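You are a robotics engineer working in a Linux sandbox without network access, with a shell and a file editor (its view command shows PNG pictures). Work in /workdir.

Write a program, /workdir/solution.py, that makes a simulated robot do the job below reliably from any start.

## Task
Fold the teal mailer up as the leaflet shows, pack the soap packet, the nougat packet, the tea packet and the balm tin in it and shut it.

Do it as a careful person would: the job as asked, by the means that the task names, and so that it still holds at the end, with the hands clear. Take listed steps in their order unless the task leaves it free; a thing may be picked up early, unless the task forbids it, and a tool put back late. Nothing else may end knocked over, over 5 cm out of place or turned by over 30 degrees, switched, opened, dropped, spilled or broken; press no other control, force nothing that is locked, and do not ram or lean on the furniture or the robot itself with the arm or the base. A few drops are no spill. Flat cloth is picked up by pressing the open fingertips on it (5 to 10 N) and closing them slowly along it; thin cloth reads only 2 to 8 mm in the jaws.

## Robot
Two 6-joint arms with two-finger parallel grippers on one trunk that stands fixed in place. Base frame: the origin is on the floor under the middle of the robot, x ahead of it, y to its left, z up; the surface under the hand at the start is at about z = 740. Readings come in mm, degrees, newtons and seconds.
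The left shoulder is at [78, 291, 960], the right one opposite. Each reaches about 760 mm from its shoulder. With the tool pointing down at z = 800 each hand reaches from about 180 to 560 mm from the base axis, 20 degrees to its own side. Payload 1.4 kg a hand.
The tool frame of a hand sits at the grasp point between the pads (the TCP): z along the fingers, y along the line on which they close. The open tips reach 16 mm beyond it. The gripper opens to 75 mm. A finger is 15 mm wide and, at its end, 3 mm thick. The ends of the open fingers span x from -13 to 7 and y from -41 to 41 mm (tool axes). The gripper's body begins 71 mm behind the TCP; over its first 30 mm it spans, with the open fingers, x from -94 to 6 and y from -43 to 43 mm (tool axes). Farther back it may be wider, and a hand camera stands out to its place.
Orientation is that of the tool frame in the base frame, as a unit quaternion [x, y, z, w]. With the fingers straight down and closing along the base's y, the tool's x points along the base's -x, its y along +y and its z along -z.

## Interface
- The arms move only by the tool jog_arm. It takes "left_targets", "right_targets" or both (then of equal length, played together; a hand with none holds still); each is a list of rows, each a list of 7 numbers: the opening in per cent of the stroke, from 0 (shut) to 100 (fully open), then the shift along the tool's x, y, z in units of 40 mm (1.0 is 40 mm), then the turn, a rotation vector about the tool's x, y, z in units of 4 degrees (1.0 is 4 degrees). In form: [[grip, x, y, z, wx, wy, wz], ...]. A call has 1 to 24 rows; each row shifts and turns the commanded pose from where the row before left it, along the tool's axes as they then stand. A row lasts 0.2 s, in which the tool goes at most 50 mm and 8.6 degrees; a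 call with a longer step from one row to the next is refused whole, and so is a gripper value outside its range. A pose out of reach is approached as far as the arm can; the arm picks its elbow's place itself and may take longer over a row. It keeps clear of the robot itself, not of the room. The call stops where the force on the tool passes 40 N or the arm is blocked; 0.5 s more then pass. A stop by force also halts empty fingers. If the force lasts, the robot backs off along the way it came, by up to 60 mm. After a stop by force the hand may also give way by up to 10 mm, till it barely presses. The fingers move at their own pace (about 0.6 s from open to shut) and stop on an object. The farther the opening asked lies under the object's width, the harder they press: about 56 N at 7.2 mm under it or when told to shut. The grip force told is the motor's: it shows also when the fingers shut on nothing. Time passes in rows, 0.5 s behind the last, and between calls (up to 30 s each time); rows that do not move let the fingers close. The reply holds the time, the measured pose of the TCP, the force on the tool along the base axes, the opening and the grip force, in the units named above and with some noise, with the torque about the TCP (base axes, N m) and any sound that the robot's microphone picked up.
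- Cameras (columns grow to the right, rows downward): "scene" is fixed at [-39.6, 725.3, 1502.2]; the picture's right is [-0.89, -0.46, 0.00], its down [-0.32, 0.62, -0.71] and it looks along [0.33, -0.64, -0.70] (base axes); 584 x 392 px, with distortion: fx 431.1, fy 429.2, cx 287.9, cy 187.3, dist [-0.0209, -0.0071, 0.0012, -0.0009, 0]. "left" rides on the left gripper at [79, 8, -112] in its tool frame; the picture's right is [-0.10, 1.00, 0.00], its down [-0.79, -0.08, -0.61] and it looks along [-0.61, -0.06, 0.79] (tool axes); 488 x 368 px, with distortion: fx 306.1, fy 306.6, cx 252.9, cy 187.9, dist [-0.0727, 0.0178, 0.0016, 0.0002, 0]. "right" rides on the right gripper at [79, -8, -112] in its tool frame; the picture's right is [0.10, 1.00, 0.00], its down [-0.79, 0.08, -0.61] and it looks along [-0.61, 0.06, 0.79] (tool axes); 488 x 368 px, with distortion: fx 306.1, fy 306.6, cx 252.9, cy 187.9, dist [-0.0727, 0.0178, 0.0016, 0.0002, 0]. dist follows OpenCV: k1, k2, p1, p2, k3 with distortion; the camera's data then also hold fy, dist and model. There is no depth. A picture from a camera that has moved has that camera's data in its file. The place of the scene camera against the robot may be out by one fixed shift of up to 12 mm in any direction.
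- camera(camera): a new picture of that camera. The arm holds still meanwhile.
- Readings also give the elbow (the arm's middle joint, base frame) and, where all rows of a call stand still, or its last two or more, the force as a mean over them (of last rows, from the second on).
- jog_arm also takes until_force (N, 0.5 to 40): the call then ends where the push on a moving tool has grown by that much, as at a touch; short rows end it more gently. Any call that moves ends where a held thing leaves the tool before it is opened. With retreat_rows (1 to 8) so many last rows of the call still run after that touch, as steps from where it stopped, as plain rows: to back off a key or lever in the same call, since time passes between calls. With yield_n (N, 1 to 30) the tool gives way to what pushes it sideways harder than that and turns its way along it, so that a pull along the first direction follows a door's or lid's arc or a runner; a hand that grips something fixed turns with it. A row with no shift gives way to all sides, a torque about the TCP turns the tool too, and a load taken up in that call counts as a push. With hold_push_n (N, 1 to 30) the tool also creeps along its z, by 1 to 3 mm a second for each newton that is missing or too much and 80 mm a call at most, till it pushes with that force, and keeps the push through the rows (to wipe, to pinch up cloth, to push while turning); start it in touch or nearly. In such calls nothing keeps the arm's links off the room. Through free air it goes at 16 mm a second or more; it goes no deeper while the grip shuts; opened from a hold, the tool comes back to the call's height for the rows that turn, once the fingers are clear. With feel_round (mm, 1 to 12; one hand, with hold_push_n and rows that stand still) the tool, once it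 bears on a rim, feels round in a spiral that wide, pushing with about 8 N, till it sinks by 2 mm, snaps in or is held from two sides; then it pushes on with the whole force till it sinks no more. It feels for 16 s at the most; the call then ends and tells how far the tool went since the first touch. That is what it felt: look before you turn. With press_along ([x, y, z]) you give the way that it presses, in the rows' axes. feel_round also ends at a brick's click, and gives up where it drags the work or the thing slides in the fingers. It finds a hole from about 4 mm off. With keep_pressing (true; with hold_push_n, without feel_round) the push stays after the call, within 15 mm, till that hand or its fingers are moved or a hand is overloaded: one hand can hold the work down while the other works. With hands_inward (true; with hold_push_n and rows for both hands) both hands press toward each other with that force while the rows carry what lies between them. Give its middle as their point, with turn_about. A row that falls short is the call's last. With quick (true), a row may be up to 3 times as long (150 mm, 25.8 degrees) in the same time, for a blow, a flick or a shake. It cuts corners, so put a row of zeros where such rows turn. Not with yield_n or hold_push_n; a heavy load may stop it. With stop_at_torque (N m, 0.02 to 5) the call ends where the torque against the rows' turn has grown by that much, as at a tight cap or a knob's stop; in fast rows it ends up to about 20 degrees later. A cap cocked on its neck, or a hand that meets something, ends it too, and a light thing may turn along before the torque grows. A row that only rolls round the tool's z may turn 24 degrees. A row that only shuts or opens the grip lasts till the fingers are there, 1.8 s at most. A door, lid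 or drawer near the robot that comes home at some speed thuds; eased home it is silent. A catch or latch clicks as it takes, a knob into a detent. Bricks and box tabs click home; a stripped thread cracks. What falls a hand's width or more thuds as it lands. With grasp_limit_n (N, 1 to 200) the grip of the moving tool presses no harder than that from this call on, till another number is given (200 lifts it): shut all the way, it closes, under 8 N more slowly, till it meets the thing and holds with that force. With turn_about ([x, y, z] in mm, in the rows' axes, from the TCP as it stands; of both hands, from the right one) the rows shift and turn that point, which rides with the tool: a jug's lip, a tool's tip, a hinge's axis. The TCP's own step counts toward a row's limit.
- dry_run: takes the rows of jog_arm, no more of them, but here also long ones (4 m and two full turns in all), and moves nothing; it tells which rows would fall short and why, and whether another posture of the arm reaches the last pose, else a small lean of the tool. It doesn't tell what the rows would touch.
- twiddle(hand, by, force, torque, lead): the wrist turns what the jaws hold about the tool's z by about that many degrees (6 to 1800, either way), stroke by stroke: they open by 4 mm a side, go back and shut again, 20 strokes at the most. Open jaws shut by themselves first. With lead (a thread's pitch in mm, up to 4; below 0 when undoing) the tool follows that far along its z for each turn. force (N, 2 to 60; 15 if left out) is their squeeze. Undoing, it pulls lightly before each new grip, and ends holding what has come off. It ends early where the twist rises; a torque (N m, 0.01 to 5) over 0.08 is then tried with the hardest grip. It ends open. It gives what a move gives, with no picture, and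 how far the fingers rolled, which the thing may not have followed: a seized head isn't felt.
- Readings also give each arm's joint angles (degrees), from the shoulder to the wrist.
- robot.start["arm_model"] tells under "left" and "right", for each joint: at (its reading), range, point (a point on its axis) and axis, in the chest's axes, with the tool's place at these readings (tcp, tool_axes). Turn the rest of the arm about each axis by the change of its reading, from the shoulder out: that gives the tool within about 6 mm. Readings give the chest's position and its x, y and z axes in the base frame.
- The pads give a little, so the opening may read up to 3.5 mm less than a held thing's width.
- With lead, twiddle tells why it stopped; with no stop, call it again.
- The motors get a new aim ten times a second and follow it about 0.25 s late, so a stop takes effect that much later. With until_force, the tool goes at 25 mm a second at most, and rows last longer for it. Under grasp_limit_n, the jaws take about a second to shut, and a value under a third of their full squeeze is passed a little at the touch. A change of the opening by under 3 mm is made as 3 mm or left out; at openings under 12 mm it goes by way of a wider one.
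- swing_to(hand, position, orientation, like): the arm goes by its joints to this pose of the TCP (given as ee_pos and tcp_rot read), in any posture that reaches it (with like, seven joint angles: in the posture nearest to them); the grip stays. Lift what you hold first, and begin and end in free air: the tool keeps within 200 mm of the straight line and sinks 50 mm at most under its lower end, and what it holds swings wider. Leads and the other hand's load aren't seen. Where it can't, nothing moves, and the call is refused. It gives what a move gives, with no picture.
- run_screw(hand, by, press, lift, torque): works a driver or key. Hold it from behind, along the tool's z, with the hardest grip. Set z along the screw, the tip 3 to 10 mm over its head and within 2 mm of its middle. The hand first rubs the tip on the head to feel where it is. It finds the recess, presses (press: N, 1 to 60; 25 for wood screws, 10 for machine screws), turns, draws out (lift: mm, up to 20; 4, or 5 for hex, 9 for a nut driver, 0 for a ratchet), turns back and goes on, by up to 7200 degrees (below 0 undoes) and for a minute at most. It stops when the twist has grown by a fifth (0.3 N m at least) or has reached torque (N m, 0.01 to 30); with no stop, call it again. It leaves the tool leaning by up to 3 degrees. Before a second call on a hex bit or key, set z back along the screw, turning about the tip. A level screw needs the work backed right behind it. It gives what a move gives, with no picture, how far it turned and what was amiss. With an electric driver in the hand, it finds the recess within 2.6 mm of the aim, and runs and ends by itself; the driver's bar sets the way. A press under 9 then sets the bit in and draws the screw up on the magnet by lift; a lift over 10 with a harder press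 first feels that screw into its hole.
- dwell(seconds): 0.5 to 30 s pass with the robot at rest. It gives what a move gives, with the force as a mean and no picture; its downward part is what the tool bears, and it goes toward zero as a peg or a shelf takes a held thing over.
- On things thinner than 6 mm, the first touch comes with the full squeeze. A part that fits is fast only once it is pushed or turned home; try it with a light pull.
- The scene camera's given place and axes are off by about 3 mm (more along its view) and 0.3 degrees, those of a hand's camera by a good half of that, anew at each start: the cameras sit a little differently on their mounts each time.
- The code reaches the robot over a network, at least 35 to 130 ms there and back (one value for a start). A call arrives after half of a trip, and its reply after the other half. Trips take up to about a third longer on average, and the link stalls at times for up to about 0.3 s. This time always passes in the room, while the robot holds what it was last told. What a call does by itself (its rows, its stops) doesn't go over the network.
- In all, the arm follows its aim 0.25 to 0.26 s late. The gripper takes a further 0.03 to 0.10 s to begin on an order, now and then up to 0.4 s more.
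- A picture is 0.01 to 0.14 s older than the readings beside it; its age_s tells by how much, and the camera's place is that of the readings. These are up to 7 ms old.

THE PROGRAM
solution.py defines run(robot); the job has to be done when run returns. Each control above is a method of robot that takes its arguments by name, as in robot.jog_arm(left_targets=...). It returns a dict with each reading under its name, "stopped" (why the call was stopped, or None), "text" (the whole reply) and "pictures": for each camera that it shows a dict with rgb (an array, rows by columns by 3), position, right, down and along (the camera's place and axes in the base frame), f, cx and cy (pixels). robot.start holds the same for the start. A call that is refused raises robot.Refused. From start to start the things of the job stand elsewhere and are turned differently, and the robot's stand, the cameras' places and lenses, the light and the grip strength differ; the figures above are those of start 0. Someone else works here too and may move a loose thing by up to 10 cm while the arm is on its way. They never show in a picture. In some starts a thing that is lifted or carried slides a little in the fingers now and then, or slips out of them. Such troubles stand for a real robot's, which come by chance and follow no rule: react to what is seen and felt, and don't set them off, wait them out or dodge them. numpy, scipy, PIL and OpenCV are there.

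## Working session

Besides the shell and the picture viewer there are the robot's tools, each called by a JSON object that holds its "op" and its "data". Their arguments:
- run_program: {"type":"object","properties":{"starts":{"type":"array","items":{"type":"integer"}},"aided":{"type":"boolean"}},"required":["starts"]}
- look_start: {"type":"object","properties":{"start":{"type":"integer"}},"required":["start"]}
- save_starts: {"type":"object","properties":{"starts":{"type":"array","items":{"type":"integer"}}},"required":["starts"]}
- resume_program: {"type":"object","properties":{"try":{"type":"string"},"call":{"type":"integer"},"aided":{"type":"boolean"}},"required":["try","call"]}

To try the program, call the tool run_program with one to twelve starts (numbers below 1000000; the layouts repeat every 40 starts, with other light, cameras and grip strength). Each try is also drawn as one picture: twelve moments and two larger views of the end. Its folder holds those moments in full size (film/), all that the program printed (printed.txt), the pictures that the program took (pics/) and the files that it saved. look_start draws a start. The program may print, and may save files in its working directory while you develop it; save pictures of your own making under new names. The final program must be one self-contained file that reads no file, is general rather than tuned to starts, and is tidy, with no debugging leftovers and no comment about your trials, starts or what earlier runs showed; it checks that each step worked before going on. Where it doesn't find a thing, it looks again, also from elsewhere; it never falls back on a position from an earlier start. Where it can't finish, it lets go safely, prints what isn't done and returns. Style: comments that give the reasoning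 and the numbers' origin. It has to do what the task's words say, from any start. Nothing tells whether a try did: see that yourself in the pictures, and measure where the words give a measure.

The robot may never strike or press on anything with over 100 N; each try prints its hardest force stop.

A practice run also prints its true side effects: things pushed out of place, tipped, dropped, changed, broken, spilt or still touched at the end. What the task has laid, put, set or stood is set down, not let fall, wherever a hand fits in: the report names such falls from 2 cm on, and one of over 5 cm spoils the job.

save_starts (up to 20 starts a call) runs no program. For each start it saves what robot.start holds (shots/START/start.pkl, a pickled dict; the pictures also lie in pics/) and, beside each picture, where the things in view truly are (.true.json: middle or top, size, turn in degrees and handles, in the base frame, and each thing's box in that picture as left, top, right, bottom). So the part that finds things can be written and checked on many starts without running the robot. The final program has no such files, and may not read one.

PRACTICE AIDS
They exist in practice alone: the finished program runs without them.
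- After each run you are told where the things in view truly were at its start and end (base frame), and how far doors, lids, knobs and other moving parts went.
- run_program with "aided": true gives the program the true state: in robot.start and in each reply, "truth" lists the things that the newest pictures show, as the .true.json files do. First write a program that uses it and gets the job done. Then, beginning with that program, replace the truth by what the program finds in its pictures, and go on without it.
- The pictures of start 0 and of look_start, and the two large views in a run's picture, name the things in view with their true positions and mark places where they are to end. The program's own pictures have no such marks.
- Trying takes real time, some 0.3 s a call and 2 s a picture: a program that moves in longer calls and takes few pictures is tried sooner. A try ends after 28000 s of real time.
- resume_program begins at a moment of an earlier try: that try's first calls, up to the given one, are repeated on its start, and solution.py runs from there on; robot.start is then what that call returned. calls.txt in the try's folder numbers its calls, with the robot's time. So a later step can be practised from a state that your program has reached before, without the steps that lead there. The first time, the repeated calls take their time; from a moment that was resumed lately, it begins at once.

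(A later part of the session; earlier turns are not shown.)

```bash
cd /workdir; cat src/j_job.py dev.py; cat solution.py; cat logs.sh
```

```text
# ------------------------------------------------------------------ the job

# Hand poses (x, y on the hand's own side, z, heading, lean, direction of the lean) that differ
# enough in every joint to tell the joints' offsets apart, each with the blank in view.
CALIBRATION = [(300, 120, 930, -30, -10, -30), (330, 0, 860, -100, 0, 0), (400, 60, 840, 20, 10, 0),
               (330, 60, 830, -70, 25, -90), (260, 0, 850, -40, 15, 90), (420, -40, 870, -50, 20, -40)]


class Job(Shover):

    def find_blank(self):
        rig = self.rig
        views = [View(data, name) for name, data in rig.reading["pictures"].items()]
        for _ in range(4):
            if len(views) == 3:
                self.box, share = search_blank(views)
                note('blank', self.box[:2, 3], round(yaw_of(self.box)), round(share, 2))
                if share > 0.5:
                    return
            self.park(*HANDS)
            views = [rig.look(h) for h in HANDS] + [rig.picture("scene")]
        raise Trouble("the flat mailer isn't to be seen")

    def calibrate(self):
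        """Learn where the hands truly are, with the flat blank as the target."""
        rig = self.rig
        for _ in range(3):
            self.find_blank()
            self.stow(*HANDS)
            middle, sightings = apply(self.box, (0, 55, 0)), []
            for hand in HANDS:
                side = rig.arms[hand].side
                for x, y, z, heading, lean, toward in CALIBRATION:
                    wish = np.array([x + np.clip(middle[0] - 388, -20, 50), max(y + 0.7 * middle[1] * side, -70), z])
                    spots = (pose((wish + share * ((340, 200, z) - wish)) * (1, side, 1),
                                  hand_down(heading * side, lean, toward * side)) for share in np.arange(0, 1, 0.15))
                    spot = next((s for s in spots if rig.ease(hand, [s]) > 1), None)
                    if spot is not None:
                        rig.travel({hand: spot}, {hand: STROKE})
                        view = rig.look(hand)
                        fit = fit_camera(view, inv(self.box) @ view.place)
                        if fit:
                            sightings.append((view, *fit))
                self.stow(hand)
            counts = [sum(s[0].name == hand for s in sightings) for hand in HANDS]
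            if min(counts) >= 4:
                self.box, misfit = calibrate(rig, sightings, self.box)
                note('calibrated', counts, round(misfit, 2), self.box[:2, 3], round(yaw_of(self.box), 1))
                if misfit < 1.5:
                    return
            note('again', counts)
        raise Trouble("the hand cameras' pictures of the mailer don't agree")

    def see(self, *doubtful):
        """Measure the mailer's pose and angles from both sides. Gives the least of the doubtful angles."""
        rig = self.rig
        self.park(*HANDS, out=200)
        views = [rig.look(h) for h in HANDS]
        before = self.box, dict(self.angles)
        self.box, self.angles, agreement = fit_mailer(views, self.box, self.angles, doubtful)
        seen(self, views, before, doubtful, agreement)
        return min((self.angles[name] for name in doubtful), default=0.0)

    def fold(self, names, least, step, tries=4):
        """Repeat a step until these creases are seen to stay folded by so many degrees."""
        def attempt():
            step()
            self.see(*names)

        self.persist(f"the {' and '.join(names)} won't stay folded", attempt,
                     lambda: min(self.angles[name] for name in names) > least, tries)

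    def lid_hand(self):
        return LEFT if self.box[1, 1] > 0 else RIGHT

    def stand_back_wall(self):
        hand = self.lid_hand()
        self.fold(["front"], 8, lambda: self.prise_front(other(hand)))
        self.fold(["tuck"], 8, lambda: self.prise_tuck(hand))
        self.fold(["back"], 72, lambda: self.back_wall(hand))

    def face_robot(self, lift=35.0):
        """Have the mailer stand where every later step is in reach of its hand."""
        goal = flat_pose(np.clip(self.table.far - 125, 438, 445), 0, -90)

        def in_place():
            x, y, _ = self.box[:3, 3] - goal[:3, 3]
            return -10 < x < 16 and abs(y) < 22 and abs(yaw_of(self.box) + 90) < 4.5

        def step():
            self.carry(self.lid_hand(), goal, lift)
            self.see()

        self.persist("the mailer won't stand facing the robot", step, in_place)

    def stand_front_wall(self):
        for hand in HANDS:
            self.face_robot()
            self.fold([hand + " inner"], 10, lambda: self.prise_side(hand))
        self.face_robot()
        self.fold(["front"], 70, lambda: self.front_wall(LEFT))

    def fold_ears(self):
        for hand in HANDS:
            ears = {f"{hand} back ear": 1, f"{hand} front ear": -1}

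            def step():
                self.pin(other(hand))
                self.stand_by(hand, rolled_hand(52, 0, 160), 0)
                for name, end in ears.items():
                    if self.angles[name] <= 70:
                        self.ear(hand, end)
                self.stand_by(hand, rolled_hand(52, 0, 160), 0)
                self.unpin(other(hand))

            self.face_robot()
            self.fold(list(ears), 70, step)

    def stand_outer_walls(self):
        for hand in (RIGHT, LEFT):
            def step():
                self.stand_by(hand, rolled_hand(54, 32), 0)
                self.pin(LEFT) if hand == RIGHT else self.pin_upright(RIGHT)
                self.outer_wall(hand)
                self.stand_by(hand, rolled_hand(54, 32), 0)
                self.unpin(LEFT) if hand == RIGHT else self.lift_off(RIGHT)

            self.face_robot()
            self.fold([hand + " outer"], 30, step)

    def is_locked(self, hand):
        outer, top, inner = (self.angles[f"{hand} {part}"] for part in ("outer", "top", "inner"))
        return outer > 80 and top + inner > 150

    def lock_side_walls(self):
        def step():
            hand = LEFT if self.is_locked(RIGHT) else RIGHT
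            holder = other(hand)
            if self.is_locked(holder):
                self.seat(holder)
                self.free_outer(hand)
                self.stand_by(hand, rolled_hand(54, 32), 27)
                self.outer_wall(hand)
            else:
                self.pin_upright(hand)
                self.square(holder)
                self.lift_off(hand)
            self.inner_wall(hand)
            self.seat(hand)
            self.lift_off(holder)
            self.lift_off(hand)
            self.angles.update({f"{hand} {part}": 90.0 for part in ("outer", "top", "inner", "front ear", "back ear")},
                               front=90.0, back=90.0)
            self.see(*(f"{hand} {part}" for part in ("outer", "top", "inner")))

        self.persist("the side walls won't lock", step, lambda: all(map(self.is_locked, HANDS)), tries=6)

    def pack_all(self):
        things = sorted(self.things, key=lambda t: list(SLOTS).index(t.name))
        packed = set()

        def step():
            for thing in things:
                if thing.name not in packed:
                    self.see()
                    self.pack(thing)

        def all_in():
            packed.clear()
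            packed.update(self.look_inside())
            return len(packed) == len(things)

        self.persist("not all things are in the mailer", step, all_in, tries=6)

    def fold_wings(self):
        for hand in (RIGHT, LEFT):
            def step():
                self.hold_front(other(hand))
                self.wing(hand)
                self.let_go(other(hand))

            self.face_robot(0)
            self.fold([hand + " wing"], 84, step)

    def close_lid(self):
        def bend_tuck():
            self.hold_front(RIGHT)
            self.tuck(LEFT)
            self.let_go(RIGHT)

        self.face_robot(0)
        self.fold(["tuck"], 50, bend_tuck)
        self.fold(["lid"], 83, lambda: self.shut(LEFT), tries=1)
"""dev harness: loads src/*.py into one namespace, logs, checkpoints"""
import glob,pickle,os,time,traceback
for _f in sorted(glob.glob('/workdir/src/*.py')): exec(compile(open(_f).read(),_f,'exec'))
np.set_printoptions(precision=1,suppress=True,linewidth=200)
def log(*a,**k):
    with open('log.txt','a') as f: print(*a,file=f,**k)
SHORT={'front wall':'F','back wall':'B','lid':'lid','tuck flap':'T','left front ear':'lfe','right front ear':'rfe','left back ear':'lbe','right back ear':'rbe','left outer wall':'lo','left wall top':'lt','left inner wall':'li','right outer wall':'ro','right wall top':'rt','right inner wall':'ri','left lid wing':'lw','right lid wing':'rw'}
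class Spy:
    def __init__(s,robot,n=0):
        s.robot=robot;s.Refused=robot.Refused;s.start=dict(robot.start);s.n=n;s.truth={};s.see(robot.start);s.t=0
    def see(s,r):
        s.truth={t['name']:t for t in r.get('truth',[])}
    def __getattr__(s,name):
        def call(**kw):
            r=getattr(s.robot,name)(**kw);s.n+=1;s.see(r);s.t=r.get('time',s.t)
            if r.get('stopped'): log('   #%d stopped: %s'%(s.n,r['stopped']))
            for l in r['text'].split('\n'):
                if any(w in l for w in('short','heard')): log('   #%d'%s.n,l[:200])
            return r
        return call
    def angles(s): return {v:s.truth['teal mailer '+k]['now'] for k,v in SHORT.items() if 'teal mailer '+k in s.truth}
    def state(s,only=None):
        m=s.truth.get('teal mailer');a=s.angles()
        return ('' if only else '#%d '%s.n)+s.delta(dict(a,**(dict(x=m['centre'][0],y=m['centre'][1],yaw=m['yaw'],tilt=m['tilt']) if m else {})))
    seen={}
    def delta(s,a):
        ch={k:v for k,v in a.items() if abs(v-s.seen.get(k,0))>=1.5};s.seen.update(ch);return ' '.join(f'{k}={v:.0f}' for k,v in ch.items())
    def box(s):
        m=s.truth['teal mailer'];return pose([*m['centre'][:2],740],rz(m['yaw']))
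def save(name,rig,**kw):
    d={k:v for k,v in rig.__dict__.items() if k!='robot'}
    pickle.dump(dict(rig=d,n=rig.robot.n,**kw),open(f'ck_{name}.pkl','wb'));log(f'== ck {name} at call {rig.robot.n} t={rig.robot.t:.0f}')
def load(robot,run,name):
    d=pickle.load(open(glob.glob(f'/workdir/runs/{run}*/ck_{name}.pkl')[0],'rb'))
    rig=Rig.__new__(Rig);rig.__dict__.update(d['rig']);rig.robot=Spy(robot,d['n']);return rig,d
def tipT(B,p,R): return B@pose(np.array(p,float)-R@[0,0,TIP],R)
def tip(rig,h,B): return apply(inv(B)@rig.where(h),[0,0,TIP])
def shot(rig,*cams):
    for c in cams or ['scene']: rig.picture(c)
def relocate(rig,h,B):
    v=rig.picture(h);f=fit_camera(v,inv(B)@v.place,(30,20,12,8,5,3,3))
    Bn=v.place@inv(f[0]);p=apply(inv(Bn)@rig.where(h),[0,0,TIP]);w=apply(Bn,[p[0],p[1],0])
    R=rz(yaw_of(Bn));return pose([*(w-R@[p[0],p[1],0])[:2],740],R)
def ptT(B,p,R,pt): return B@pose(np.array(p,float)-R@np.array(pt,float),R)
def ptat(rig,h,B,pt): return apply(inv(B)@rig.where(h),pt)
def leanof(rig,h,B):
    z=(inv(B)@rig.where(h))[:3,2];return np.degrees([np.arctan2(z[0],-z[2]),np.arctan2(z[1],-z[2])])
def segd(a0,a1,b0,b1):
    u=a1-a0;v=b1-b0;w=a0-b0
    a=(u*u).sum(-1)+1e-9;b=(u*v).sum(-1);c=(v*v).sum(-1)+1e-9;d=(u*w).sum(-1);e=(v*w).sum(-1)
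    s=np.clip((b*e-c*d)/(a*c-b*b+1e-6),0,1);t=np.clip((b*s+e)/c,0,1);s=np.clip((b*t-d)/a,0,1)
    return np.linalg.norm(w+s[...,None]*u-t[...,None]*v,axis=-1)
CAPN=['motor','back','front','cam','brk','rail','f+','f-','g+','g-','fore','wrist','w2']
def capsules(arm,q,op):
    T,P,A=arm.chain(q);s=arm.side;o=op/2
    C=np.array([[-44,0,-170,-44,0,-110,34],[-80,-28,-87,-80,28,-87,17],[-10,-28,-87,-10,28,-87,17],[85,-8,-112,85,8,-112,24],[0,0,-110,70,0,-120,14],[-44,-45,-95,-44,45,-95,14],
     [0,o+2,12,0,o+12,-60,7],[0,-o-2,12,0,-o-12,-60,7],[0,o+2,12,-80,o+12,-58,7],[0,-o-2,12,-80,-o-12,-58,7]],float)
    return np.r_[apply(T,C[:,:3]),P[2:5]],np.r_[apply(T,C[:,3:6]),P[3:6]],np.r_[C[:,6],40,50,30]
def clearance(arms,q,op=(0,0)):
    a0,a1,ra=capsules(arms[LEFT],q[0],op[0]);b0,b1,rb=capsules(arms[RIGHT],q[1],op[1])
    d=segd(a0[:,None],a1[:,None],b0[None],b1[None])-ra[:,None]-rb;i,j=np.unravel_index(d.argmin(),d.shape)
    return round(d.min()),CAPN[i],CAPN[j]
def offline(i=15):
    st=pickle.load(open(f'/workdir/shots/{i}/start.pkl','rb'));return {h:Arm(st,h) for h in HANDS}
def ik(arm,T,push=None):
    az=np.degrees(np.arctan2(T[1,3]-300*arm.side,T[0,3]-60));best=None
    for roll in (0,-80,80):
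        c,q,m=arm.command_for(T,np.array([-az,30,90,60,90,roll]),push)
        if m<.5: return q
def guarded(f):
    def run(robot):
        t=time.time()
        try: f(robot)
        except Exception: log(traceback.format_exc()[-500:])
        log('wall %.0f'%(time.time()-t))
    return run
SPY=[None]
def note(*a,end=None): log(*a,'|',SPY[0].state(end) if SPY[0] else '',end=';  ' if end else None)
_load=load
def load(robot,run,name):
    rig,d=_load(robot,run,name);SPY[0]=rig.robot;return rig,d
def fresh(robot):
    SPY[0]=Spy(robot);return Rig(SPY[0])
def truebox(spy):
    m=spy.truth['teal mailer'];B=pose([*m['centre'][:2],740],rz(m['yaw']));P=[];Q=[]
    for k,t in spy.truth.items():
        for nm,x in(('left outer wall',-98.3),('right outer wall',98.3)):
            if k.endswith(nm): P.append([x,0]);Q.append(t['pivot'][:2])
        for nm,y in(('front wall',-56.4),('back wall',56.4)):
            if k.endswith(nm): P.append([0,y]);Q.append(t['pivot'][:2])
    P=np.array(P+[[0,0]],float);Q=np.array(Q+[m['centre'][:2]])
    f=lambda x:np.r_[(P@rz(x[2])[:2,:2].T+x[:2]-Q).ravel(),x[2]-m['yaw']]
    x=least_squares(f,[*m['centre'][:2],m['yaw']]).x;return pose([x[0],x[1],740],rz(x[2]))
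def cheat(F,off=(3.8,-.4,0)):
    F.rig.picture('scene');F.box=shifted(truebox(F.rig.robot),off);note('box',F.box[:2,3],round(yaw_of(F.box),1))
DEBUG=False
ALL=[]
def keep(name,obj):
    import gzip;pickle.dump(obj,open(name+'.pkl','wb'))
def renew(v,gap=0,rig=None):
    d=dict(rgb=v.rgb,right=v.place[:3,0],down=v.place[:3,1],along=v.place[:3,2],position=v.place[:3,3],f=v.focal[0],fy=v.focal[1],cx=v.centre[0],cy=v.centre[1],dist=v.dist)
    w=View(d,v.name)
    if v.name in HANDS: w.hide(v.place@inv(v.seat),gap)
    return w
def miss(F,thing,place):
    q=np.round(np.array(getattr(thing,'quality',(0,0)))*[100,1]).astype(int);t=F.rig.robot.truth.get(thing.name)
    if place is None: return None,q
    if not t: return place[:2,3].round(),q
    return place[:2,3].round(),'err',place[:2,3]-t['centre'][:2],0 if thing.round else round((yaw_of(place)-t['yaw']+90)%180-90),q
def slim(v):
    w=View.__new__(View);w.__dict__.update({k:x for k,x in v.__dict__.items() if k not in('cool','teal','warm','hue','vivid','bright','chroma')});return w
def fat(v):
    w=renew(v);w.clear=v.clear;return w
LONG={'F':'front','B':'back','lid':'lid','T':'tuck','lfe':'left front ear','rfe':'right front ear','lbe':'left back ear','rbe':'right back ear','lo':'left outer','lt':'left top','li':'left inner','ro':'right outer','rt':'right top','ri':'right inner','lw':'left wing','rw':'right wing'}
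SEEN=[]
def seen(F,views,before,doubtful,agreement):
    spy=F.rig.robot;tb=truebox(spy) if 'teal mailer' in spy.truth else None;ta=spy.angles()
    SEEN.append(dict(V=[slim(v) for v in views],before=before,doubtful=doubtful,box=F.box,angles=dict(F.angles),tb=tb,ta=dict(spy.seen),n=spy.n))
    bad={k:round(F.angles[LONG[k]]) for k,v in ta.items() if abs(F.angles[LONG[k]]-v)>7 or LONG[k] in doubtful}
    note('SEE',F.box[:2,3].round(),round(yaw_of(F.box),1),'' if tb is None else 'err %.0f %.0f %.1f'%(*(F.box-tb)[:2,3],wrap(yaw_of(F.box)-yaw_of(tb))),' '.join(f'{k}~{v}' for k,v in bad.items()),'%.2f'%agreement)
def ck(F,name): save(name,F.rig,F={k:v for k,v in F.__dict__.items() if k!='rig'})
def resume(robot,run,name):
    rig,d=load(robot,run,name);F=Job(rig);F.__dict__.update(d['F']);return F
STAGES=['calibrate','clear_table','line_up','calibrate','stand_back_wall','face_robot','stand_front_wall','fold_ears','stand_outer_walls','lock_side_walls','pack_all','fold_wings','close_lid']
def stages(F,a=0,b=None):
    try:
        for i,n in list(enumerate(STAGES))[a:b]: getattr(F,n)();ck(F,str(i+1))
    finally:
        keep('views',dict(V=[(n,slim(v)) for n,v in ALL],hue=F.table and F.table.chroma));keep('seen',SEEN)
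import sys;sys.path.insert(0,'/workdir')
from dev import *
@guarded
def run(robot):
    stages(Job(fresh(robot)))
n=${2:-$(ls runs|tail -1|cut -c1-3)}
for d in $(ls -dv /workdir/runs/${n}_*); do echo "--- $(basename $d)"; grep -E "${1:-.}" $d/log.txt | cut -c1-220; done
```

```bash
cd /workdir; cat src/g_walls.py src/h_lid.py
```

```text
def rolled_hand(roll, pitch=0.0, toward=180.0):
    """Jaws along the box's x and the gripper's back to the lid; the fingertips are pitched toward
    the lid, which keeps the body off it, and then swung by `roll` toward the middle of the box."""
    return rz(toward - 180) @ ry(roll) @ hand_down(90, pitch, 90)


class Builder(Folder):
    """The steps done with the front wall toward the robot. Each hand works on its own side;
    figures are given for the right one and mirrored for the left."""

    def carry(self, hand, goal, lift=35.0):
        """Take the blank by the top of its standing lid and set it down at `goal`."""
        rig, start = self.rig, self.box
        grasp = inv(start) @ self.own(hand, apply(panel_poses(self.angles)["lid"], (35, 216, 0)), hand_down(180, 45, 180))
        clear = grasp @ pose((0, 0, -45))
        # It is turned before it goes forward, so that its side wall swings clear of the leaflet.
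        way = [pose(blend(start, goal, moved)[:3, 3] + UP * lift, blend(start, goal, turned)[:3, :3]) @ grasp
               for moved, turned in ((0, 0), (0, 0.33), (0.35, 0.67), (1, 1))]
        above = shifted(start @ clear, UP * 50)
        rig.travel({hand: above}, {hand: STROKE})
        rig.move(hand, start @ grasp, pace=15)
        rig.grip(hand, 0)
        note('gripped', rig.gap(hand))
        rig.move(hand, *way, pace=12, spin=4)
        rig.settle(hand, way[-1])
        note('carried')
        rig.move(hand, shifted(rig.aim[hand], UP * -lift), pace=8)
        rig.grip(hand, STROKE)
        rig.move(hand, goal @ grasp @ pose((0, 0, -130)), pace=20)
        self.box = goal
        note('put')

    def stand_by(self, hand, rot, opening):
        """Turn the hand where it can't touch the standing lid."""
        self.rig.travel({hand: self.own(hand, (200, -70, 150), rot)}, {hand: opening})

    def pin(self, hand, point=(0, 1), gap=44.0, pitch=42.0, tilt=0.0, heading=178.0):
        """Press the floor down from the side. Two spread fingertips also keep it from turning."""
        rot, (x, y) = rx(tilt) @ hand_down(heading, pitch, heading), point
        self.stand_by(hand, rot, gap)
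        self.rig.move(hand, self.own(hand, (x + 60, -12, 100), rot), self.own(hand, (x + 10, y / 2, 50), rot))
        self.press(hand, self.own(hand, (x, y, CARD + 5), rot), 28)
        note('pin', self.tip(hand), self.rig.force(hand))

    def pin_upright(self, hand):
        """Press the floor down from above, clear of a raised side wall."""
        rot = rolled_hand(10, 30)
        self.stand_by(hand, rot, 0)
        self.rig.move(hand, self.own(hand, (10, -30, 125), rot), self.own(hand, (10, -5, 45), rot))
        self.press(hand, self.own(hand, (10, 0, CARD + 4), rot), 18)
        note('pin', self.tip(hand), self.rig.force(hand))

    def unpin(self, hand):
        rig = self.rig
        rig.play({hand: [rig.aim[hand]] * 2})
        rig.move(hand, *(shifted(rig.aim[hand], self.way(hand, by)) for by in ((10, -5, 50), (40, -15, 95), (170, -50, 120))),
                 pace=30)

    def front_wall(self, hand, bend=140.0):
        rig, x, gap = self.rig, 18, 30
        front = Crease(x, -56.4, 90, 58.2)

        def mark(point, lean):
            return self.own(hand, point, rx(lean) @ hand_down(180, 42, 180), gap / 2)

        scoop = [mark((x, -126, 50), 30), mark((x, -124, 18), 33), mark((x, -122, 10), 35), mark((x, -103, 10), 35)]
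        sweep = [(mark(front.arc(47, a), 40), self.way(hand, front.normal(a))) for a in np.linspace(24, bend, 15)]
        self.pin(other(hand), (22, 20), 0, 47, 10, 180)
        rig.travel({hand: scoop[0]}, {hand: gap})
        rig.move(hand, scoop[1], pace=20)
        rig.move(hand, *scoop[2:], pace=5)
        note('under', self.tip(hand, -rig.arms[hand].side * gap / 2))
        push = rig.drive(hand, sweep, 1.5, 10, -rig.arms[hand].side * gap / 2)
        note("held"); rig.robot.dwell(seconds=8)
        rig.back_off(hand, [p for p, _ in sweep[-3:-9:-2]] + [mark((x + 20, -95, 90), 30)], push)
        self.unpin(other(hand))
        note('off')

    def ear(self, hand, end, bend=140.0):
        """Swing the ear of the back (end = 1) or front wall (-1) into the box."""
        rig = self.rig

        def mark(radius, angle, behind):
            x = radius * cosd(angle) + behind * sind(angle)
            y = behind * cosd(angle) - radius * sind(angle)
            toward = np.interp(angle, (0, 90, 140), (154, 152, 142) if end > 0 else (160, 155, 155))
            return self.own(hand, (95 + x, end * (57 + y), 32), rolled_hand(52, 0, toward))

        start = [mark(75, 0, 28 if end > 0 else 45), mark(39, 0, 33 if end > 0 else 30)]
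        sweep = [(mark(39, a, np.interp(a, (100, 140), (9, 5))), self.way(hand, (-sind(a), -end * cosd(a), 0)))
                 for a in np.linspace(0, bend, 11)]
        rig.travel({hand: shifted(start[0], UP * 50)}, {hand: 0})
        rig.move(hand, *start, pace=20)
        push = rig.drive(hand, sweep, 0.5, 5)
        note("held"); rig.robot.dwell(seconds=4)
        rig.back_off(hand, [p for p, _ in sweep[-3:-7:-2]] + [shifted(sweep[-5][0], self.way(hand, (60, 0, 50)))], push)
        note('off')

    def prise_side(self, hand):
        side = 1 if hand == RIGHT else -1
        return self.prise(hand, [Crease(163 * side, 3, 90 + 90 * side, 54)], (25,))

    def square(self, hand, heading=3.0):
        """Lay the fingers' slanted backs on two ears and draw them together: the long walls stand up."""
        rig, rot = self.rig, hand_down(heading, 41, heading + 180)
        self.stand_by(hand, rot, 72)
        rig.move(hand, self.own(hand, (80, -5, 125), rot))
        self.press(hand, self.own(hand, (80, -3, 64), rot), 12)
        note('rails', self.tip(hand))
        gaps = np.linspace(72, 42, 8)
        rig.play({hand: [self.own(hand, (80, -3, z), rot) for z in np.linspace(64, 58, 8)]}, {hand: gaps},
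                 {hand: [(0, 0, -14)]})
        note('square', self.tip(hand), rig.force(hand))

    def free_outer(self, hand):
        """Bend both ears far in: once the long walls stand, ears that gape hold the outer wall down."""
        rig, rot = self.rig, hand_down(178, 36, 178)
        self.stand_by(hand, rot, 34)
        rig.move(hand, self.own(hand, (140, 0, 115), rot), self.own(hand, (138, 0, 44), rot), pace=20)
        inside = self.own(hand, (48, 0, 33), rot)
        rig.move(hand, self.own(hand, (105, 0, 36), rot), inside, pace=6)
        rig.settle(hand, inside, most=10)
        note('ears in', self.tip(hand))
        rig.play({hand: [rig.aim[hand]] * 16}, {hand: [42, 50, 58, 66]})
        note('spread', self.tip(hand))
        rig.move(hand, self.own(hand, (55, 0, 80), rot), self.own(hand, (100, -20, 140), rot), pace=10)
        note('off')

    def side_pose(self, hand, x, z, gap, roll):
        """The hand astride a side wall, with its outer fingertip at x, z."""
        return self.own(hand, (x, -10, z), rolled_hand(roll, 32), -gap / 2)

    def side_path(self, hand, keys, pace, push=(0, 0, 0)):
        keys = np.array(keys, float)
        rows = [keys[0]]
        for a, b in zip(keys, keys[1:]):
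            count = int(np.ceil(np.abs(b - a).max() / pace))
            rows += [a + (b - a) * (i + 1) / count for i in range(count)]
        self.rig.play({hand: [self.side_pose(hand, *row) for row in rows]}, {hand: [row[2] for row in rows]},
                      {hand: [self.way(hand, push)]})
        note('   ', keys[-1], self.tip(hand, self.rig.arms[hand].side * self.rig.gap(hand) / 2).round(), self.rig.gap(hand))

    def outer_wall(self, hand):
        """Get under the prised inner wall and on to the outer wall, and stand that up."""
        self.rig.travel({hand: self.side_pose(hand, 236, 60, 0, 54)}, {hand: 0})
        self.side_path(hand, [(236, 60, 0, 54), (234, 14, 0, 54)], 15)
        self.side_path(hand, [(234, 14, 0, 54), (230, 5, 0, 54), (206, 5, 0, 54)], 5)
        # Along this arc the flap doesn't slide on the finger, and the lowest crease has the most leverage.
        arc = [(101 + 104 * cosd(a), 104 * sind(a), 0, 54) for a in np.linspace(3, 100, 10)]
        self.side_path(hand, arc, 8)
        self.side_path(hand, arc[:-5:-1] + [(190, 70, 0, 54)], 15)

    def inner_wall(self, hand):
        """Roll the inner wall over the ears and pinch it against the outer wall."""
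        rig, gap, jaw = self.rig, 27, -self.rig.arms[hand].side * 27 / 2

        def mark(angle):
            roll = np.interp(angle, (115, 150, 190), (54, 40, 15))
            x, z = 98.3 + 20 * cosd(angle) + 1.5 * sind(angle), 59.5 + 20 * sind(angle) - 1.5 * cosd(angle)
            return (self.own(hand, (x, -10, z), rolled_hand(roll, 32), gap / 2),
                    self.way(hand, (-sind(angle), 0, cosd(angle))))

        rig.travel({hand: self.side_pose(hand, 235, 60, gap, 54)}, {hand: gap})
        self.side_path(hand, [(235, 60, gap, 54), (200, 45, gap, 54)], 15)
        self.side_path(hand, [(200, 45, gap, 54), (175, 42, gap, 54), (150, 42, gap, 54), (130, 50, gap, 54), (112, 55, gap, 54)], 6)
        rig.drive(hand, [mark(a) for a in np.arange(110, 195, 12)], 2, 9, jaw)
        note('top')
        self.side_path(hand, [(103, 49, gap, 15), (101, 40, gap, 0)], 3, (0, 0, -3))
        self.side_path(hand, [(101, 40, gap, 0), (101, 28, gap, 0)], 3, (0, 0, -3))
        self.side_path(hand, [(101, 28, gap, 0), (101, 17, gap, 0)], 3, (0, 0, -2))
        clicks = rig.clicks
        # The tabs jam on the floor unless the inner finger lifts them, which a small roll does.
        for roll in (0, 4, 8):
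            rig.play({hand: [self.side_pose(hand, 100, 16, 10, roll)] * (3 if roll else 6)}, {hand: 0})
            note('pinched', roll, rig.gap(hand), self.tip(hand))
            if rig.gap(hand) < 12.5:
                break
        for _ in range(3):
            self.side_path(hand, [(101.5, 16, 13, 0), (101.5, 30, 13, 0)], 5)
            rig.play({hand: [self.side_pose(hand, 100, 30, 10, -1)] * 4}, {hand: 0})
            note('again', rig.gap(hand))
            # A light pinch sliding down the wall draws the tabs into their slots.
            rig.play({hand: [rig.aim[hand]] * 3}, grasp_limit_n=4)
            note('light', rig.gap(hand))
            rig.play({hand: [self.side_pose(hand, 100, z, 10, roll) for z, roll in zip(np.linspace(29, 11, 12), (0, -2, -2, 0) * 3)]},
                     pushes={hand: [(0, 0, -f) for f in (2, 4, 6)]})
            note('slid', self.tip(hand), rig.gap(hand))
            rig.play({hand: [self.side_pose(hand, 100, 14, 10, 0)] * 2}, grasp_limit_n=200)
            if rig.clicks > clicks:
                break
        rig.play({hand: [rig.aim[hand]] * 4}, {hand: [13, 16, 22, 30]})
        self.rise(hand, 60)
        note('off')
        return rig.clicks - clicks

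    def seat(self, hand):
        """Press a side wall's top with the fingers' backs: its tabs click home, and the box is held."""
        rig, rot = self.rig, hand_down(3, 41, 183)
        self.stand_by(hand, rot, 45)
        rig.move(hand, self.own(hand, (130, 0, 90), rot), self.own(hand, (75, 0, 85), rot), pace=20)
        self.press(hand, self.own(hand, (75, 0, 66), rot), 16)
        note('seat', self.tip(hand))

    def lift_off(self, hand):
        rig = self.rig
        rot, (x, y, _) = self.box[:3, :3].T @ rig.aim[hand][:3, :3], apply(inv(self.box) @ rig.aim[hand], (0, 0, TIP))
        rig.play({hand: [rig.aim[hand]] * 2})
        rig.move(hand, self.at((x, y - 10, 125), rot), self.at((-200 * rig.arms[hand].side, -70, 150), rot), pace=30)
class Closer(Builder):
    """The steps on the lid, once the tray stands."""

    @staticmethod
    def lid_pose(lid, tuck=0.0, panel="tuck"):
        return panel_poses({"back": 89.0, "lid": lid, "tuck": tuck})[panel]

    def hold_front(self, hand):
        """Hold the tray by its front wall, where neither the packed things nor the lid are in the way."""
        rig, rot = self.rig, hand_down(180, 40, 180)
        self.stand_by(hand, rot, 36)
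        grasp = self.own(hand, (42, -57, 39), rot)
        rig.move(hand, shifted(grasp, self.way(hand, (30, 0, 55))), pace=30)
        rig.move(hand, grasp, pace=10)
        rig.grip(hand, 0)
        rig.play({hand: [grasp] * 4}, pushes={hand: [(0, 0, -f) for f in (4, 8, 12)]})
        note('front', rig.gap(hand), self.tip(hand))

    def let_go(self, hand):
        rig = self.rig
        rig.play({hand: [rig.aim[hand]] * 2})
        rig.grip(hand, 36)
        rig.move(hand, *(shifted(rig.aim[hand], self.way(hand, by)) for by in ((25, 0, 50), (170, -20, 110))), pace=25)

    def bend(self, hand, panel, point, rot, stages, lid=0.0, hold=0.5):
        """Take a flap of the lid by its faces and turn it about its crease through (lid, flap) angles.
        A push would only lean the lid over; a grip that turns puts next to no force on it."""
        rig, back = self.rig, pose((0, 0, -65))

        def place(lean, angle):
            return panel_poses({"back": 89.0, "lid": lid + lean, panel: angle})[panel]

        upright = place(-lid, 0)
        grasp = inv(upright) @ inv(self.box) @ self.own(hand, apply(upright, (*point, CARD / 2)), rot)
        first, peak, rest = ([self.box @ place(*key) @ grasp for key in np.linspace(a, b, 12)]
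                             for a, b in zip(stages[:1] + stages, stages))
        rig.travel({hand: first[0] @ back}, {hand: 70})
        rig.move(hand, first[0], pace=12)
        rig.grip(hand, 0)
        note('gripped', rig.gap(hand))
        rig.move(hand, *peak, spin=4.5)
        rig.robot.dwell(seconds=hold)
        note('bent', self.tip(hand), apply(inv(self.box) @ peak[-1], (0, 0, TIP)))
        rig.move(hand, *rest)
        rig.grip(hand, 24)
        rig.move(hand, rest[-1] @ back, pace=20)
        note('off')

    def wing(self, hand):
        """Folded nearly flat between the jaws, a wing springs back to just over a right angle."""
        rig, rot = self.rig, hand_down(180, 70, 180)

        def go(keys, pace):
            rows, gaps = [], []
            for a, b in zip(keys, keys[1:]):
                count = int(np.ceil(np.abs(np.subtract(b, a)).max() / pace))
                for x, near, far in np.linspace(a, b, count + 1)[1:]:
                    rows.append(self.own(hand, (x, (near + far) / 2, 112), rot))
                    gaps.append(far - near)
            rig.play({hand: rows + rows[-1:] * 2}, {hand: gaps})
            note('   ', np.round(keys[-1]), self.tip(hand), rig.gap(hand))

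        self.stand_by(hand, hand_down(180, 48, 180), 70)
        self.bend(hand, hand + " wing", (87.2 + 29, 114.6 + 60), hand_down(180, 48, 180), [(0, 0), (0, 110), (0, 58)])
        rig.move(hand, self.own(hand, (165, 45, 135), hand_down(180, 60, 180)), self.own(hand, (140, 56, 112), rot),
                 pace=25, opening=58)
        go([(140, 27, 85), (76, 27, 85)], 6)
        go([(76, 27, 85), (70, 28, 63), (38, 28, 61)], 5)
        go([(38, 28, 61), (38, 45, 58), (38, 55, 55)], 3)
        rig.robot.dwell(seconds=6);note('flat',rig.gap(hand),rig.reading[hand+'_grasp_force'])
        go([(38, 53, 56), (38, 42, 58), (42, 39, 59), (68, 39, 59), (85, 31, 63), (125, 31, 63)], 6)
        rig.move(hand, self.own(hand, (170, 20, 150), hand_down(180, 55, 180)), pace=25)
        note('off')

    def tuck(self, hand):
        self.bend(hand, "tuck", (48, 224.3 + 22), hand_down(180, 70, 180), [(0, 12), (-9, 94), (0, 56)], hold=20)

    def astride(self, hand, lid, tuck, gap=None, pitch=None):
        """The pose with one fingertip on the lid and one on the tuck, and the opening for it.
        The farther out the tuck is pushed, the less the lid gives way; but that finger
        has to stay above the front wall."""
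        upper = apply(self.lid_pose(lid, panel="lid"), (-15, 224.3 - 22, -2))
        reach = min(41.0, 109.7 * cosd(lid) - 7)
        span = upper - apply(self.lid_pose(lid, tuck), (-15, 224.3 + reach, -1))
        gap = np.linalg.norm(span) if gap is None else gap
        pitch = np.degrees(np.arctan2(span[2], span[1])) if pitch is None else pitch
        return self.own(hand, upper, rx(pitch) @ hand_down(180, 38, 180), -gap / 2), gap

    def hold_rim(self, hand):
        """Press on a side wall's top from outside, where the lid and its wing can pass the finger."""
        rig, rot = self.rig, rolled_hand(42)
        spot = self.own(hand, (91, -8, 63), rot)
        self.stand_by(hand, rot, 0)
        rig.move(hand, self.own(hand, (115, -10, 95), rot), shifted(spot, UP * 10), pace=25)
        rig.settle(hand, shifted(spot, UP * 10), most=8)
        self.press(hand, shifted(rig.aim[hand], UP * -10), 28)
        note('rim', self.tip(hand), rig.force(hand))

    def shut(self, hand):
        rig = self.rig
        self.hold_rim(other(hand))

        def go(*keys):
            rig.track(hand, [self.astride(hand, *key) for key in keys])

        behind = shifted(self.astride(hand, 0, 0, 0, 15)[0], self.way(hand, (0, 28, 0)))
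        self.stand_by(hand, rx(15) @ hand_down(180, 38, 180), 0)
        rig.move(hand, shifted(behind, self.way(hand, (150, -30, 0))), shifted(behind, self.way(hand, (120, 0, 0))), behind, pace=25)
        go((0, 0, 0, 15), (15, 0, 0, 10), (30, 0, 0, 0), (40, 0, 0, -10), (48, 0, 0, -10),
           (48, 60), (48, 72), (48, 84), (48, 95), (49, 105), (50, 115), (56, 115), (62, 114), (68, 112), (73, 110),
           (78, 106))
        self.lift_off(other(hand))
        rows = [self.astride(hand, lid, 0, 45, 6)[0] for lid in np.r_[78:92:2, 91, 91]]
        rig.play({hand: rows}, {hand: 45}, {hand: [(*self.way(hand, (0, -1, -force)), 22 * rig.arms[hand].side)
                                                   for force in (3, 4, 5, 6, 8, 10)]})
        note('pressed', rig.force(hand), self.tip(hand, 22 * rig.arms[hand].side))
        self.rise(hand)
        note('done')
```

```bash
cd /workdir; cat src/d_blank.py src/e_model.py; sh logs.sh . 083 | sed 's/ packet//; s/| #[0-9]* *$//' | grep -vE "^  (see|grip)|^spot|^    \[|^ *off" | tail -40
```

```text
# ------------------------------------------------------------ the flat blank
# Box frame: origin on the table under the middle of the floor panel, x along the
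# long side, y toward the lid, z up. All sizes were measured on the blank, in mm.

CARD = 3.0
HALF_OUTLINE = [
    (0, -104.5), (7, -107.5), (10.5, -114.6), (95, -114.6), (95, -112.8), (122, -110.6), (146.5, -97.6),
    (146.5, -60), (146.5, -57.9), (156.3, -57.9), (163, -54), (218.8, -50.9), (218.8, 50.9), (163, 54),
    (156.3, 57.9), (146.5, 57.9), (146.5, 60), (146.5, 97.6), (122, 110.4), (95, 112.3), (95, 114.6), (87, 117),
    (99.5, 120.8), (112, 130), (125.5, 147.6), (135, 164.2), (135, 200.4), (87.2, 216.6), (87.2, 224.3),
    (81.9, 224.3), (81.9, 256), (78.6, 266.4), (72, 272.6), (62, 275.8), (0, 275.8)]
OUTLINE = np.array(HALF_OUTLINE + [(-x, y) for x, y in HALF_OUTLINE[-2:0:-1]], float)


def search_blank(views):
    """The pose at which the blank's outline best covers teal and leaves wood outside,
    and the share of the blank that is seen there."""
    evidence = np.clip(sum(v.from_above(v.teal * 1.0 - v.warm) for v in views), -1, 1).astype(np.float32)
    half, best = 78, (-np.inf,)
    padded = np.pad(evidence, half)
    for yaw in range(0, 360, 3):
        shape = np.zeros((2 * half + 1,) * 2, np.float32)
        corners = (OUTLINE @ rz(yaw)[:2, :2].T)[:, ::-1] / CELL + half
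        cv2.fillPoly(shape, [np.round(corners).astype(np.int32)], 1)
        ring = cv2.dilate(shape, np.ones((11, 11))) - shape
        _, score, _, (column, row) = cv2.minMaxLoc(cv2.matchTemplate(padded, shape - 0.6 * ring, cv2.TM_CCORR))
        if score > best[0]:
            best = score, pose(GROUND[row, column], rz(yaw)), score / (shape + 0.6 * ring).sum()
    return best[1:]


def edge_points(polygon, spacing=4.0, shortest=8.0):
    """Points along an anticlockwise polygon's sides, with their outward normals."""
    points, normals = [], []
    for a, b in zip(polygon, np.roll(polygon, -1, 0)):
        length = np.linalg.norm(b - a)
        if length >= shortest:
            count = max(1, int(length / spacing))
            points += [a + (b - a) * (i + 0.5) / count for i in range(count)]
            normals += [np.array([b[1] - a[1], a[0] - b[0]]) / length] * count
    return np.array(points), np.array(normals)


def match_outline(view, place, reach):
    """Pair the blank's outline, seen from `place` (box frame), with the teal-to-wood edges within
    `reach` pixels. Gives the model points, the pixels found and the edges' normals there."""
    flat, normal = edge_points(OUTLINE)
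    # An edge that faces the camera shows the card's dark side, which ends on the table.
    facing = ((place[:2, 3] - flat) * normal).sum(1) > 0
    points = np.c_[flat, np.where(facing, 0, CARD)]
    pixels = view.project(points, place)
    along = view.project(points + np.c_[-normal[:, 1], normal[:, 0], 0 * facing], place) - pixels
    across = np.c_[along[:, 1], -along[:, 0]] / (np.linalg.norm(along, axis=1)[:, None] + 1e-9)
    outward = view.project(points + np.c_[normal, 0 * facing], place) - pixels
    across *= np.sign((outward * across).sum(1))[:, None]
    offsets = np.arange(-reach - 3, reach + 3.1, 0.5)
    lines = pixels[:, None] + across[:, None] * offsets[None, :, None]
    teal, warm, red = (view.sample(image, lines) for image in (view.teal, view.warm, view.rgb[..., 0]))
    rise = (red[:, 7:-5] - red[:, 5:-7]).clip(0) * (teal[:, :-12] > 0.5) * (warm[:, 12:] > 0.5)
    offsets = offsets[6:-6]
    score = rise / (1 + (offsets / reach) ** 2)
    weight = rise ** 2 * (np.abs(np.arange(len(offsets)) - score.argmax(1)[:, None]) <= 3)
    found = pixels + across * ((weight * offsets).sum(1) / (weight.sum(1) + 1e-9))[:, None]
    good = score.max(1) > 3
    return points[good], found[good], across[good]


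def edge_misses(view, place, matches):
    points, pixels, normals = matches
    return ((view.project(points, place) - pixels) * normals).sum(1)


def fit_camera(view, guess, reaches=(45, 45, 30, 30, 20, 12, 8, 5, 3, 3)):
    """The camera's pose over the flat blank, from its outline. An uncalibrated hand camera is
    mostly turned (up to 6 degrees, 35 pixels), so its position is held while the search is wide."""
    place = guess
    for reach in reaches:
        matches = match_outline(view, place, reach)
        if len(matches[0]) < 30:
            return None

        def moved(x, place=place):
            return pose(place[:3, 3] + x[:3], from_rotvec(x[3:] / 3.5) @ place[:3, :3])

        def misses(x):
            trial = moved(x)
            drift = (trial[:3, 3] - guess[:3, 3]) * (0.1 if reach > 10 else 0.02)
            return np.r_[edge_misses(view, trial, matches), drift]

        place = moved(least_squares(misses, np.zeros(6), loss="cauchy", f_scale=max(0.5, reach / 8)).x)
    if np.median(np.abs(edge_misses(view, place, matches))) > 0.6:
        return None
    return place, matches


def calibrate(rig, sightings, box):
    """Fit both arms' joint offsets, the cameras' seats and the blank's pose to hand pictures of it.
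    The priors are the stated errors: a degree at the shoulder, up to three at the wrist, 2 mm at a seat."""
    spread = np.tile(np.r_[0.8, 1.0, 1.5, 2.0, 2.0, 3.0, 1.2, 1.2, 2.0, 0.2, 0.2, 0.2], 2)
    notes = []
    for view, place, matches in sightings:
        # How firmly the picture fixes each way of moving the camera; edges are good to about half a
        # pixel but err together, and the arm's play adds about 1 mm and 0.25 degrees that no model has.
        base = edge_misses(view, place, matches)
        jac = np.array([edge_misses(view, place @ pose(d[:3], from_rotvec(d[3:])), matches) - base
                        for d in np.eye(6) * 0.01]).T / 0.01
        covariance = np.linalg.inv(jac.T @ jac / 1.5 ** 2 + 1e-4 * np.eye(6))
        covariance += np.diag([1.0] * 3 + [0.2] * 3) ** 2
        arm = rig.arms[view.name]
        notes.append((view, place, np.linalg.cholesky(np.linalg.inv(covariance)).T, view.q + arm.sag(view.q),
                      inv(arm.forward(view.q)) @ view.tool @ view.seat))

    def unpack(x):
        parts = {h: (p[:6], pose(p[6:9], from_rotvec(p[9:]))) for h, p in zip(HANDS, x[:24].reshape(2, 12))}
        return parts, pose(box[:3, 3] + [x[24], x[25], 0], rz(x[26]) @ box[:3, :3])

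    def misses(x):
        parts, trial = unpack(x)
        rows = [x[:24] / spread, x[24:] / (15, 15, 3)]
        for view, place, weight, q, seat in notes:
            offsets, mount = parts[view.name]
            slip = inv(trial @ place) @ rig.arms[view.name].forward(q + offsets) @ seat @ mount
            rows.append(weight @ np.r_[slip[:3, 3], rotvec(slip[:3, :3])])
        return np.concatenate(rows)

    fit = least_squares(misses, np.zeros(27), loss="soft_l1", f_scale=2.0)
    parts, box = unpack(fit.x)
    for hand, (offsets, mount) in parts.items():
        rig.arms[hand].offsets, rig.arms[hand].mount = offsets, mount
    for hand in HANDS:
        arm = rig.arms[hand]
        rig.aim[hand] = arm.error(rig.joints(hand)) @ rig.command[hand]
    return box, np.sqrt(np.mean(fit.fun[27:] ** 2))
# ------------------------------------------------------- the jointed mailer

def mirrored(polygon):
    return [(-x, y) for x, y in polygon[::-1]]


def whole(half):
    return half + mirrored([p for p in half if p[0]])


def build_panels():
    """Each panel: its parent, a point of its crease, the direction from it to its parent,
    and its anticlockwise outline on the flat blank."""
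    panels = {
        "floor": (None, (0, 0), 0, whole([(98.3, -56.4), (98.3, 56.4)])),
        "front": ("floor", (0, -56.4), 90, whole([(0, -104.5), (7, -107.5), (10.5, -114.6), (95, -114.6), (95, -56.4)])),
        "back": ("floor", (0, 56.4), -90, whole([(95, 56.4), (95, 114.6)])),
        "lid": ("back", (0, 114.6), -90, whole([(87.2, 114.6), (87.2, 224.3)])),
        "tuck": ("lid", (0, 224.3), -90,
                 whole([(81.9, 224.3), (81.9, 256), (78.6, 266.4), (72, 272.6), (62, 275.8)]))}
    ear = [(95, 60), (146.5, 60), (146.5, 97.6), (122, 110.5), (95, 112.5)]
    right = {
        "front ear": ("front", 95, [(x, -y) for x, y in ear[::-1]]),
        "back ear": ("back", 95, ear),
        "outer": ("floor", 98.3, [(98.3, -57.9), (156.3, -57.9), (156.3, 57.9), (98.3, 57.9)]),
        "top": ("outer", 156.3, [(156.3, -57.9), (163, -54), (163, 54), (156.3, 57.9)]),
        "inner": ("top", 163, [(163, -54), (218.8, -50.9), (218.8, 50.9), (163, 54)]),
        "wing": ("lid", 87.2, [(87.2, 117), (99.5, 120.8), (112, 130), (125.5, 147.6), (135, 164.2),
                               (135, 200.4), (87.2, 216.6)])}
    for name, (parent, x, outline) in right.items():
        for side, sign in ((LEFT, -1), (RIGHT, 1)):
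            panels[f"{side} {name}"] = (f"{side} {parent}" if parent in right else parent, (sign * x, 0),
                                        90 + 90 * sign, outline if sign > 0 else mirrored(outline))
    return {name: (parent, np.array([*at, CARD / 2]), inward, np.array(outline, float))
            for name, (parent, at, inward, outline) in panels.items()}


PANELS = build_panels()


def panel_poses(angles):
    """For each panel, the motion that takes it from the flat blank to its folded place."""
    poses = {}
    for name, (parent, at, inward, _) in PANELS.items():
        rot = turn((-sind(inward), cosd(inward), 0), angles.get(name, 0.0))
        poses[name] = poses.get(parent, np.eye(4)) @ pose(at - rot @ at, rot)
    return poses


SLABS = {name: np.array([(x, y, z) for x, y in panel[3] for z in (0, CARD)]) for name, panel in PANELS.items()}
HINGES = list(PANELS)[1:]


def flat_pose(x, y, yaw):
    return pose((x, y, TABLE), rz(yaw))


def fit_mailer(views, box, expected, doubtful=()):
    """The mailer's pose and its creases' angles from its silhouette, and how well that agrees with the
    pictures. Doubtful creases are searched over their whole range; an angle that makes no difference
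    to the silhouette stays as expected."""
    def solids_of(x):
        place = flat_pose(*x[:3])
        return [apply(place @ motion, SLABS[name]) for name, motion in panel_poses(dict(zip(HINGES, x[3:]))).items()]

    def cost(x):
        # A degree off the expected angle has to gain 2 pixels; no crease bends backward.
        return 2.0 * np.abs(x - prior)[3:].sum() + 100 * np.maximum(-3 - x[3:], 0).sum()

    fit = Silhouette(views, [np.clip((v.cool - 0.02) / 0.07, -1, 1) for v in views], solids_of)
    prior = np.r_[box[:2, 3], yaw_of(box), [expected.get(name, 0.0) for name in HINGES]]
    whole_body = np.r_[4, 4, 1.5, np.zeros(len(HINGES))]
    x, _ = fit.climb(prior, whole_body, (8, 3, 1))
    for name in list(doubtful) * 2:
        trials = np.tile(x, (14, 1))
        trials[1:, 3 + HINGES.index(name)] = np.arange(0, 130, 10)
        x = max(trials, key=lambda t: fit.score(t) - cost(t))
        x, _ = fit.climb(x, whole_body, (1,))
    x, _ = fit.climb(x, np.r_[2, 2, 0.6, np.full(len(HINGES), 3.0)], (2, 1, 0.4), cost)
    return flat_pose(*x[:3]), dict(zip(HINGES, x[3:])), fit.agreement(x)[0]
== ck 2 at call 140 t=224
blank [491.  46.] 82 0.94 
shove right [-195.   -52.2   90.   130. ] expect [448.  36.] 58 
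   lag [ 6.  2. -1.] | #152 x=454 y=53 yaw=63
blank [440.  47.] 59 0.93 | #158 x=448 y=51 yaw=60
shove left [146.5 -80.  180.  170. ] expect [365. -22.] 26 
   lag [ 2. 11. -1.] | #166 x=368 y=-16 yaw=33
blank [348. -22.] 30 0.94 | #172 x=358 y=-19 yaw=31
shove left [ 46.  275.8 -90.  130. ] expect [ 372. -122.] 14 
   lag [ 1. -0.  1.] | #178 x=401 y=-124 yaw=18
blank [ 389. -131.] 16 0.94 | #184 y=-127
shove right [ -80.  -114.6   90.    95. ] expect [365. -75.] 0 
   lag [24. -9.  1.] | #190 x=390 y=-74 yaw=7
blank [374. -73.] 4 0.94 | #196 x=386 y=-67 yaw=5
== ck 3 at call 196 t=326
blank [376. -60.] 3 0.8 
calibrated [6, 6] 0.71 [369.  -74.5] 3.5 
== ck 4 at call 241 t=393
prise [-45.  -56.4] (0, 0) caught 65.7 1.7 [ -45.6 -116.8   -3.8] | #244 y=-69
  kept 57.0 55.900000000000006 0.1 
SEE [370. -79.] 3.5 err -15 -9 -1.6 F~-3 0.96 
prise [-45.  -56.4] (0, 0) caught 65.2 1.6 [ -44.6 -115.3   -3.8] | #255 y=-72
  kept 56.8 55.900000000000006 0.0 
SEE [370. -82.] 3.7 err -16 -9 -1.6 F~-3 0.95 
prise [-45.  -56.4] (0, 0) caught 65.9 1.2 [ -44.  -117.4   -3.7] | #266 y=-75
  kept 53.9 55.900000000000006 0.1 
SEE [370. -84.] 3.7 err -15 -8 -1.6 F~-3 0.95 
prise [-45.  -56.4] (0, 0) caught 65.7 3.6 [ -44.5 -117.3   -3.8] | #277 y=-78
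  kept 53.9 55.900000000000006 0.2 
SEE [370. -88.] 4.0 err -16 -9 -1.2 F~-3 0.95 
^^^^^^^^^^^^
  File "/workdir/src/j_job.py", line 70, in fold
    self.persist(f"the {' and '.join(names)} won't stay folded", attempt,
    ~~~~~~~~~~~~^^^^^^^^^^^^^^^^^^^^^^^^^^^^^^^^^^^^^^^^^^^^^^^^^^^^^^^^^
                 lambda: min(self.angles[name] for name in names) > least, tries)
                 ^^^^^^^^^^^^^^^^^^^^^^^^^^^^^^^^^^^^^^^^^^^^^^^^^^^^^^^^^^^^^^^^
  File "/workdir/src/i_things.py", line 213, in persist
    raise Trouble(complaint)
dev.Trouble: the front won't stay folded
wall 357
```

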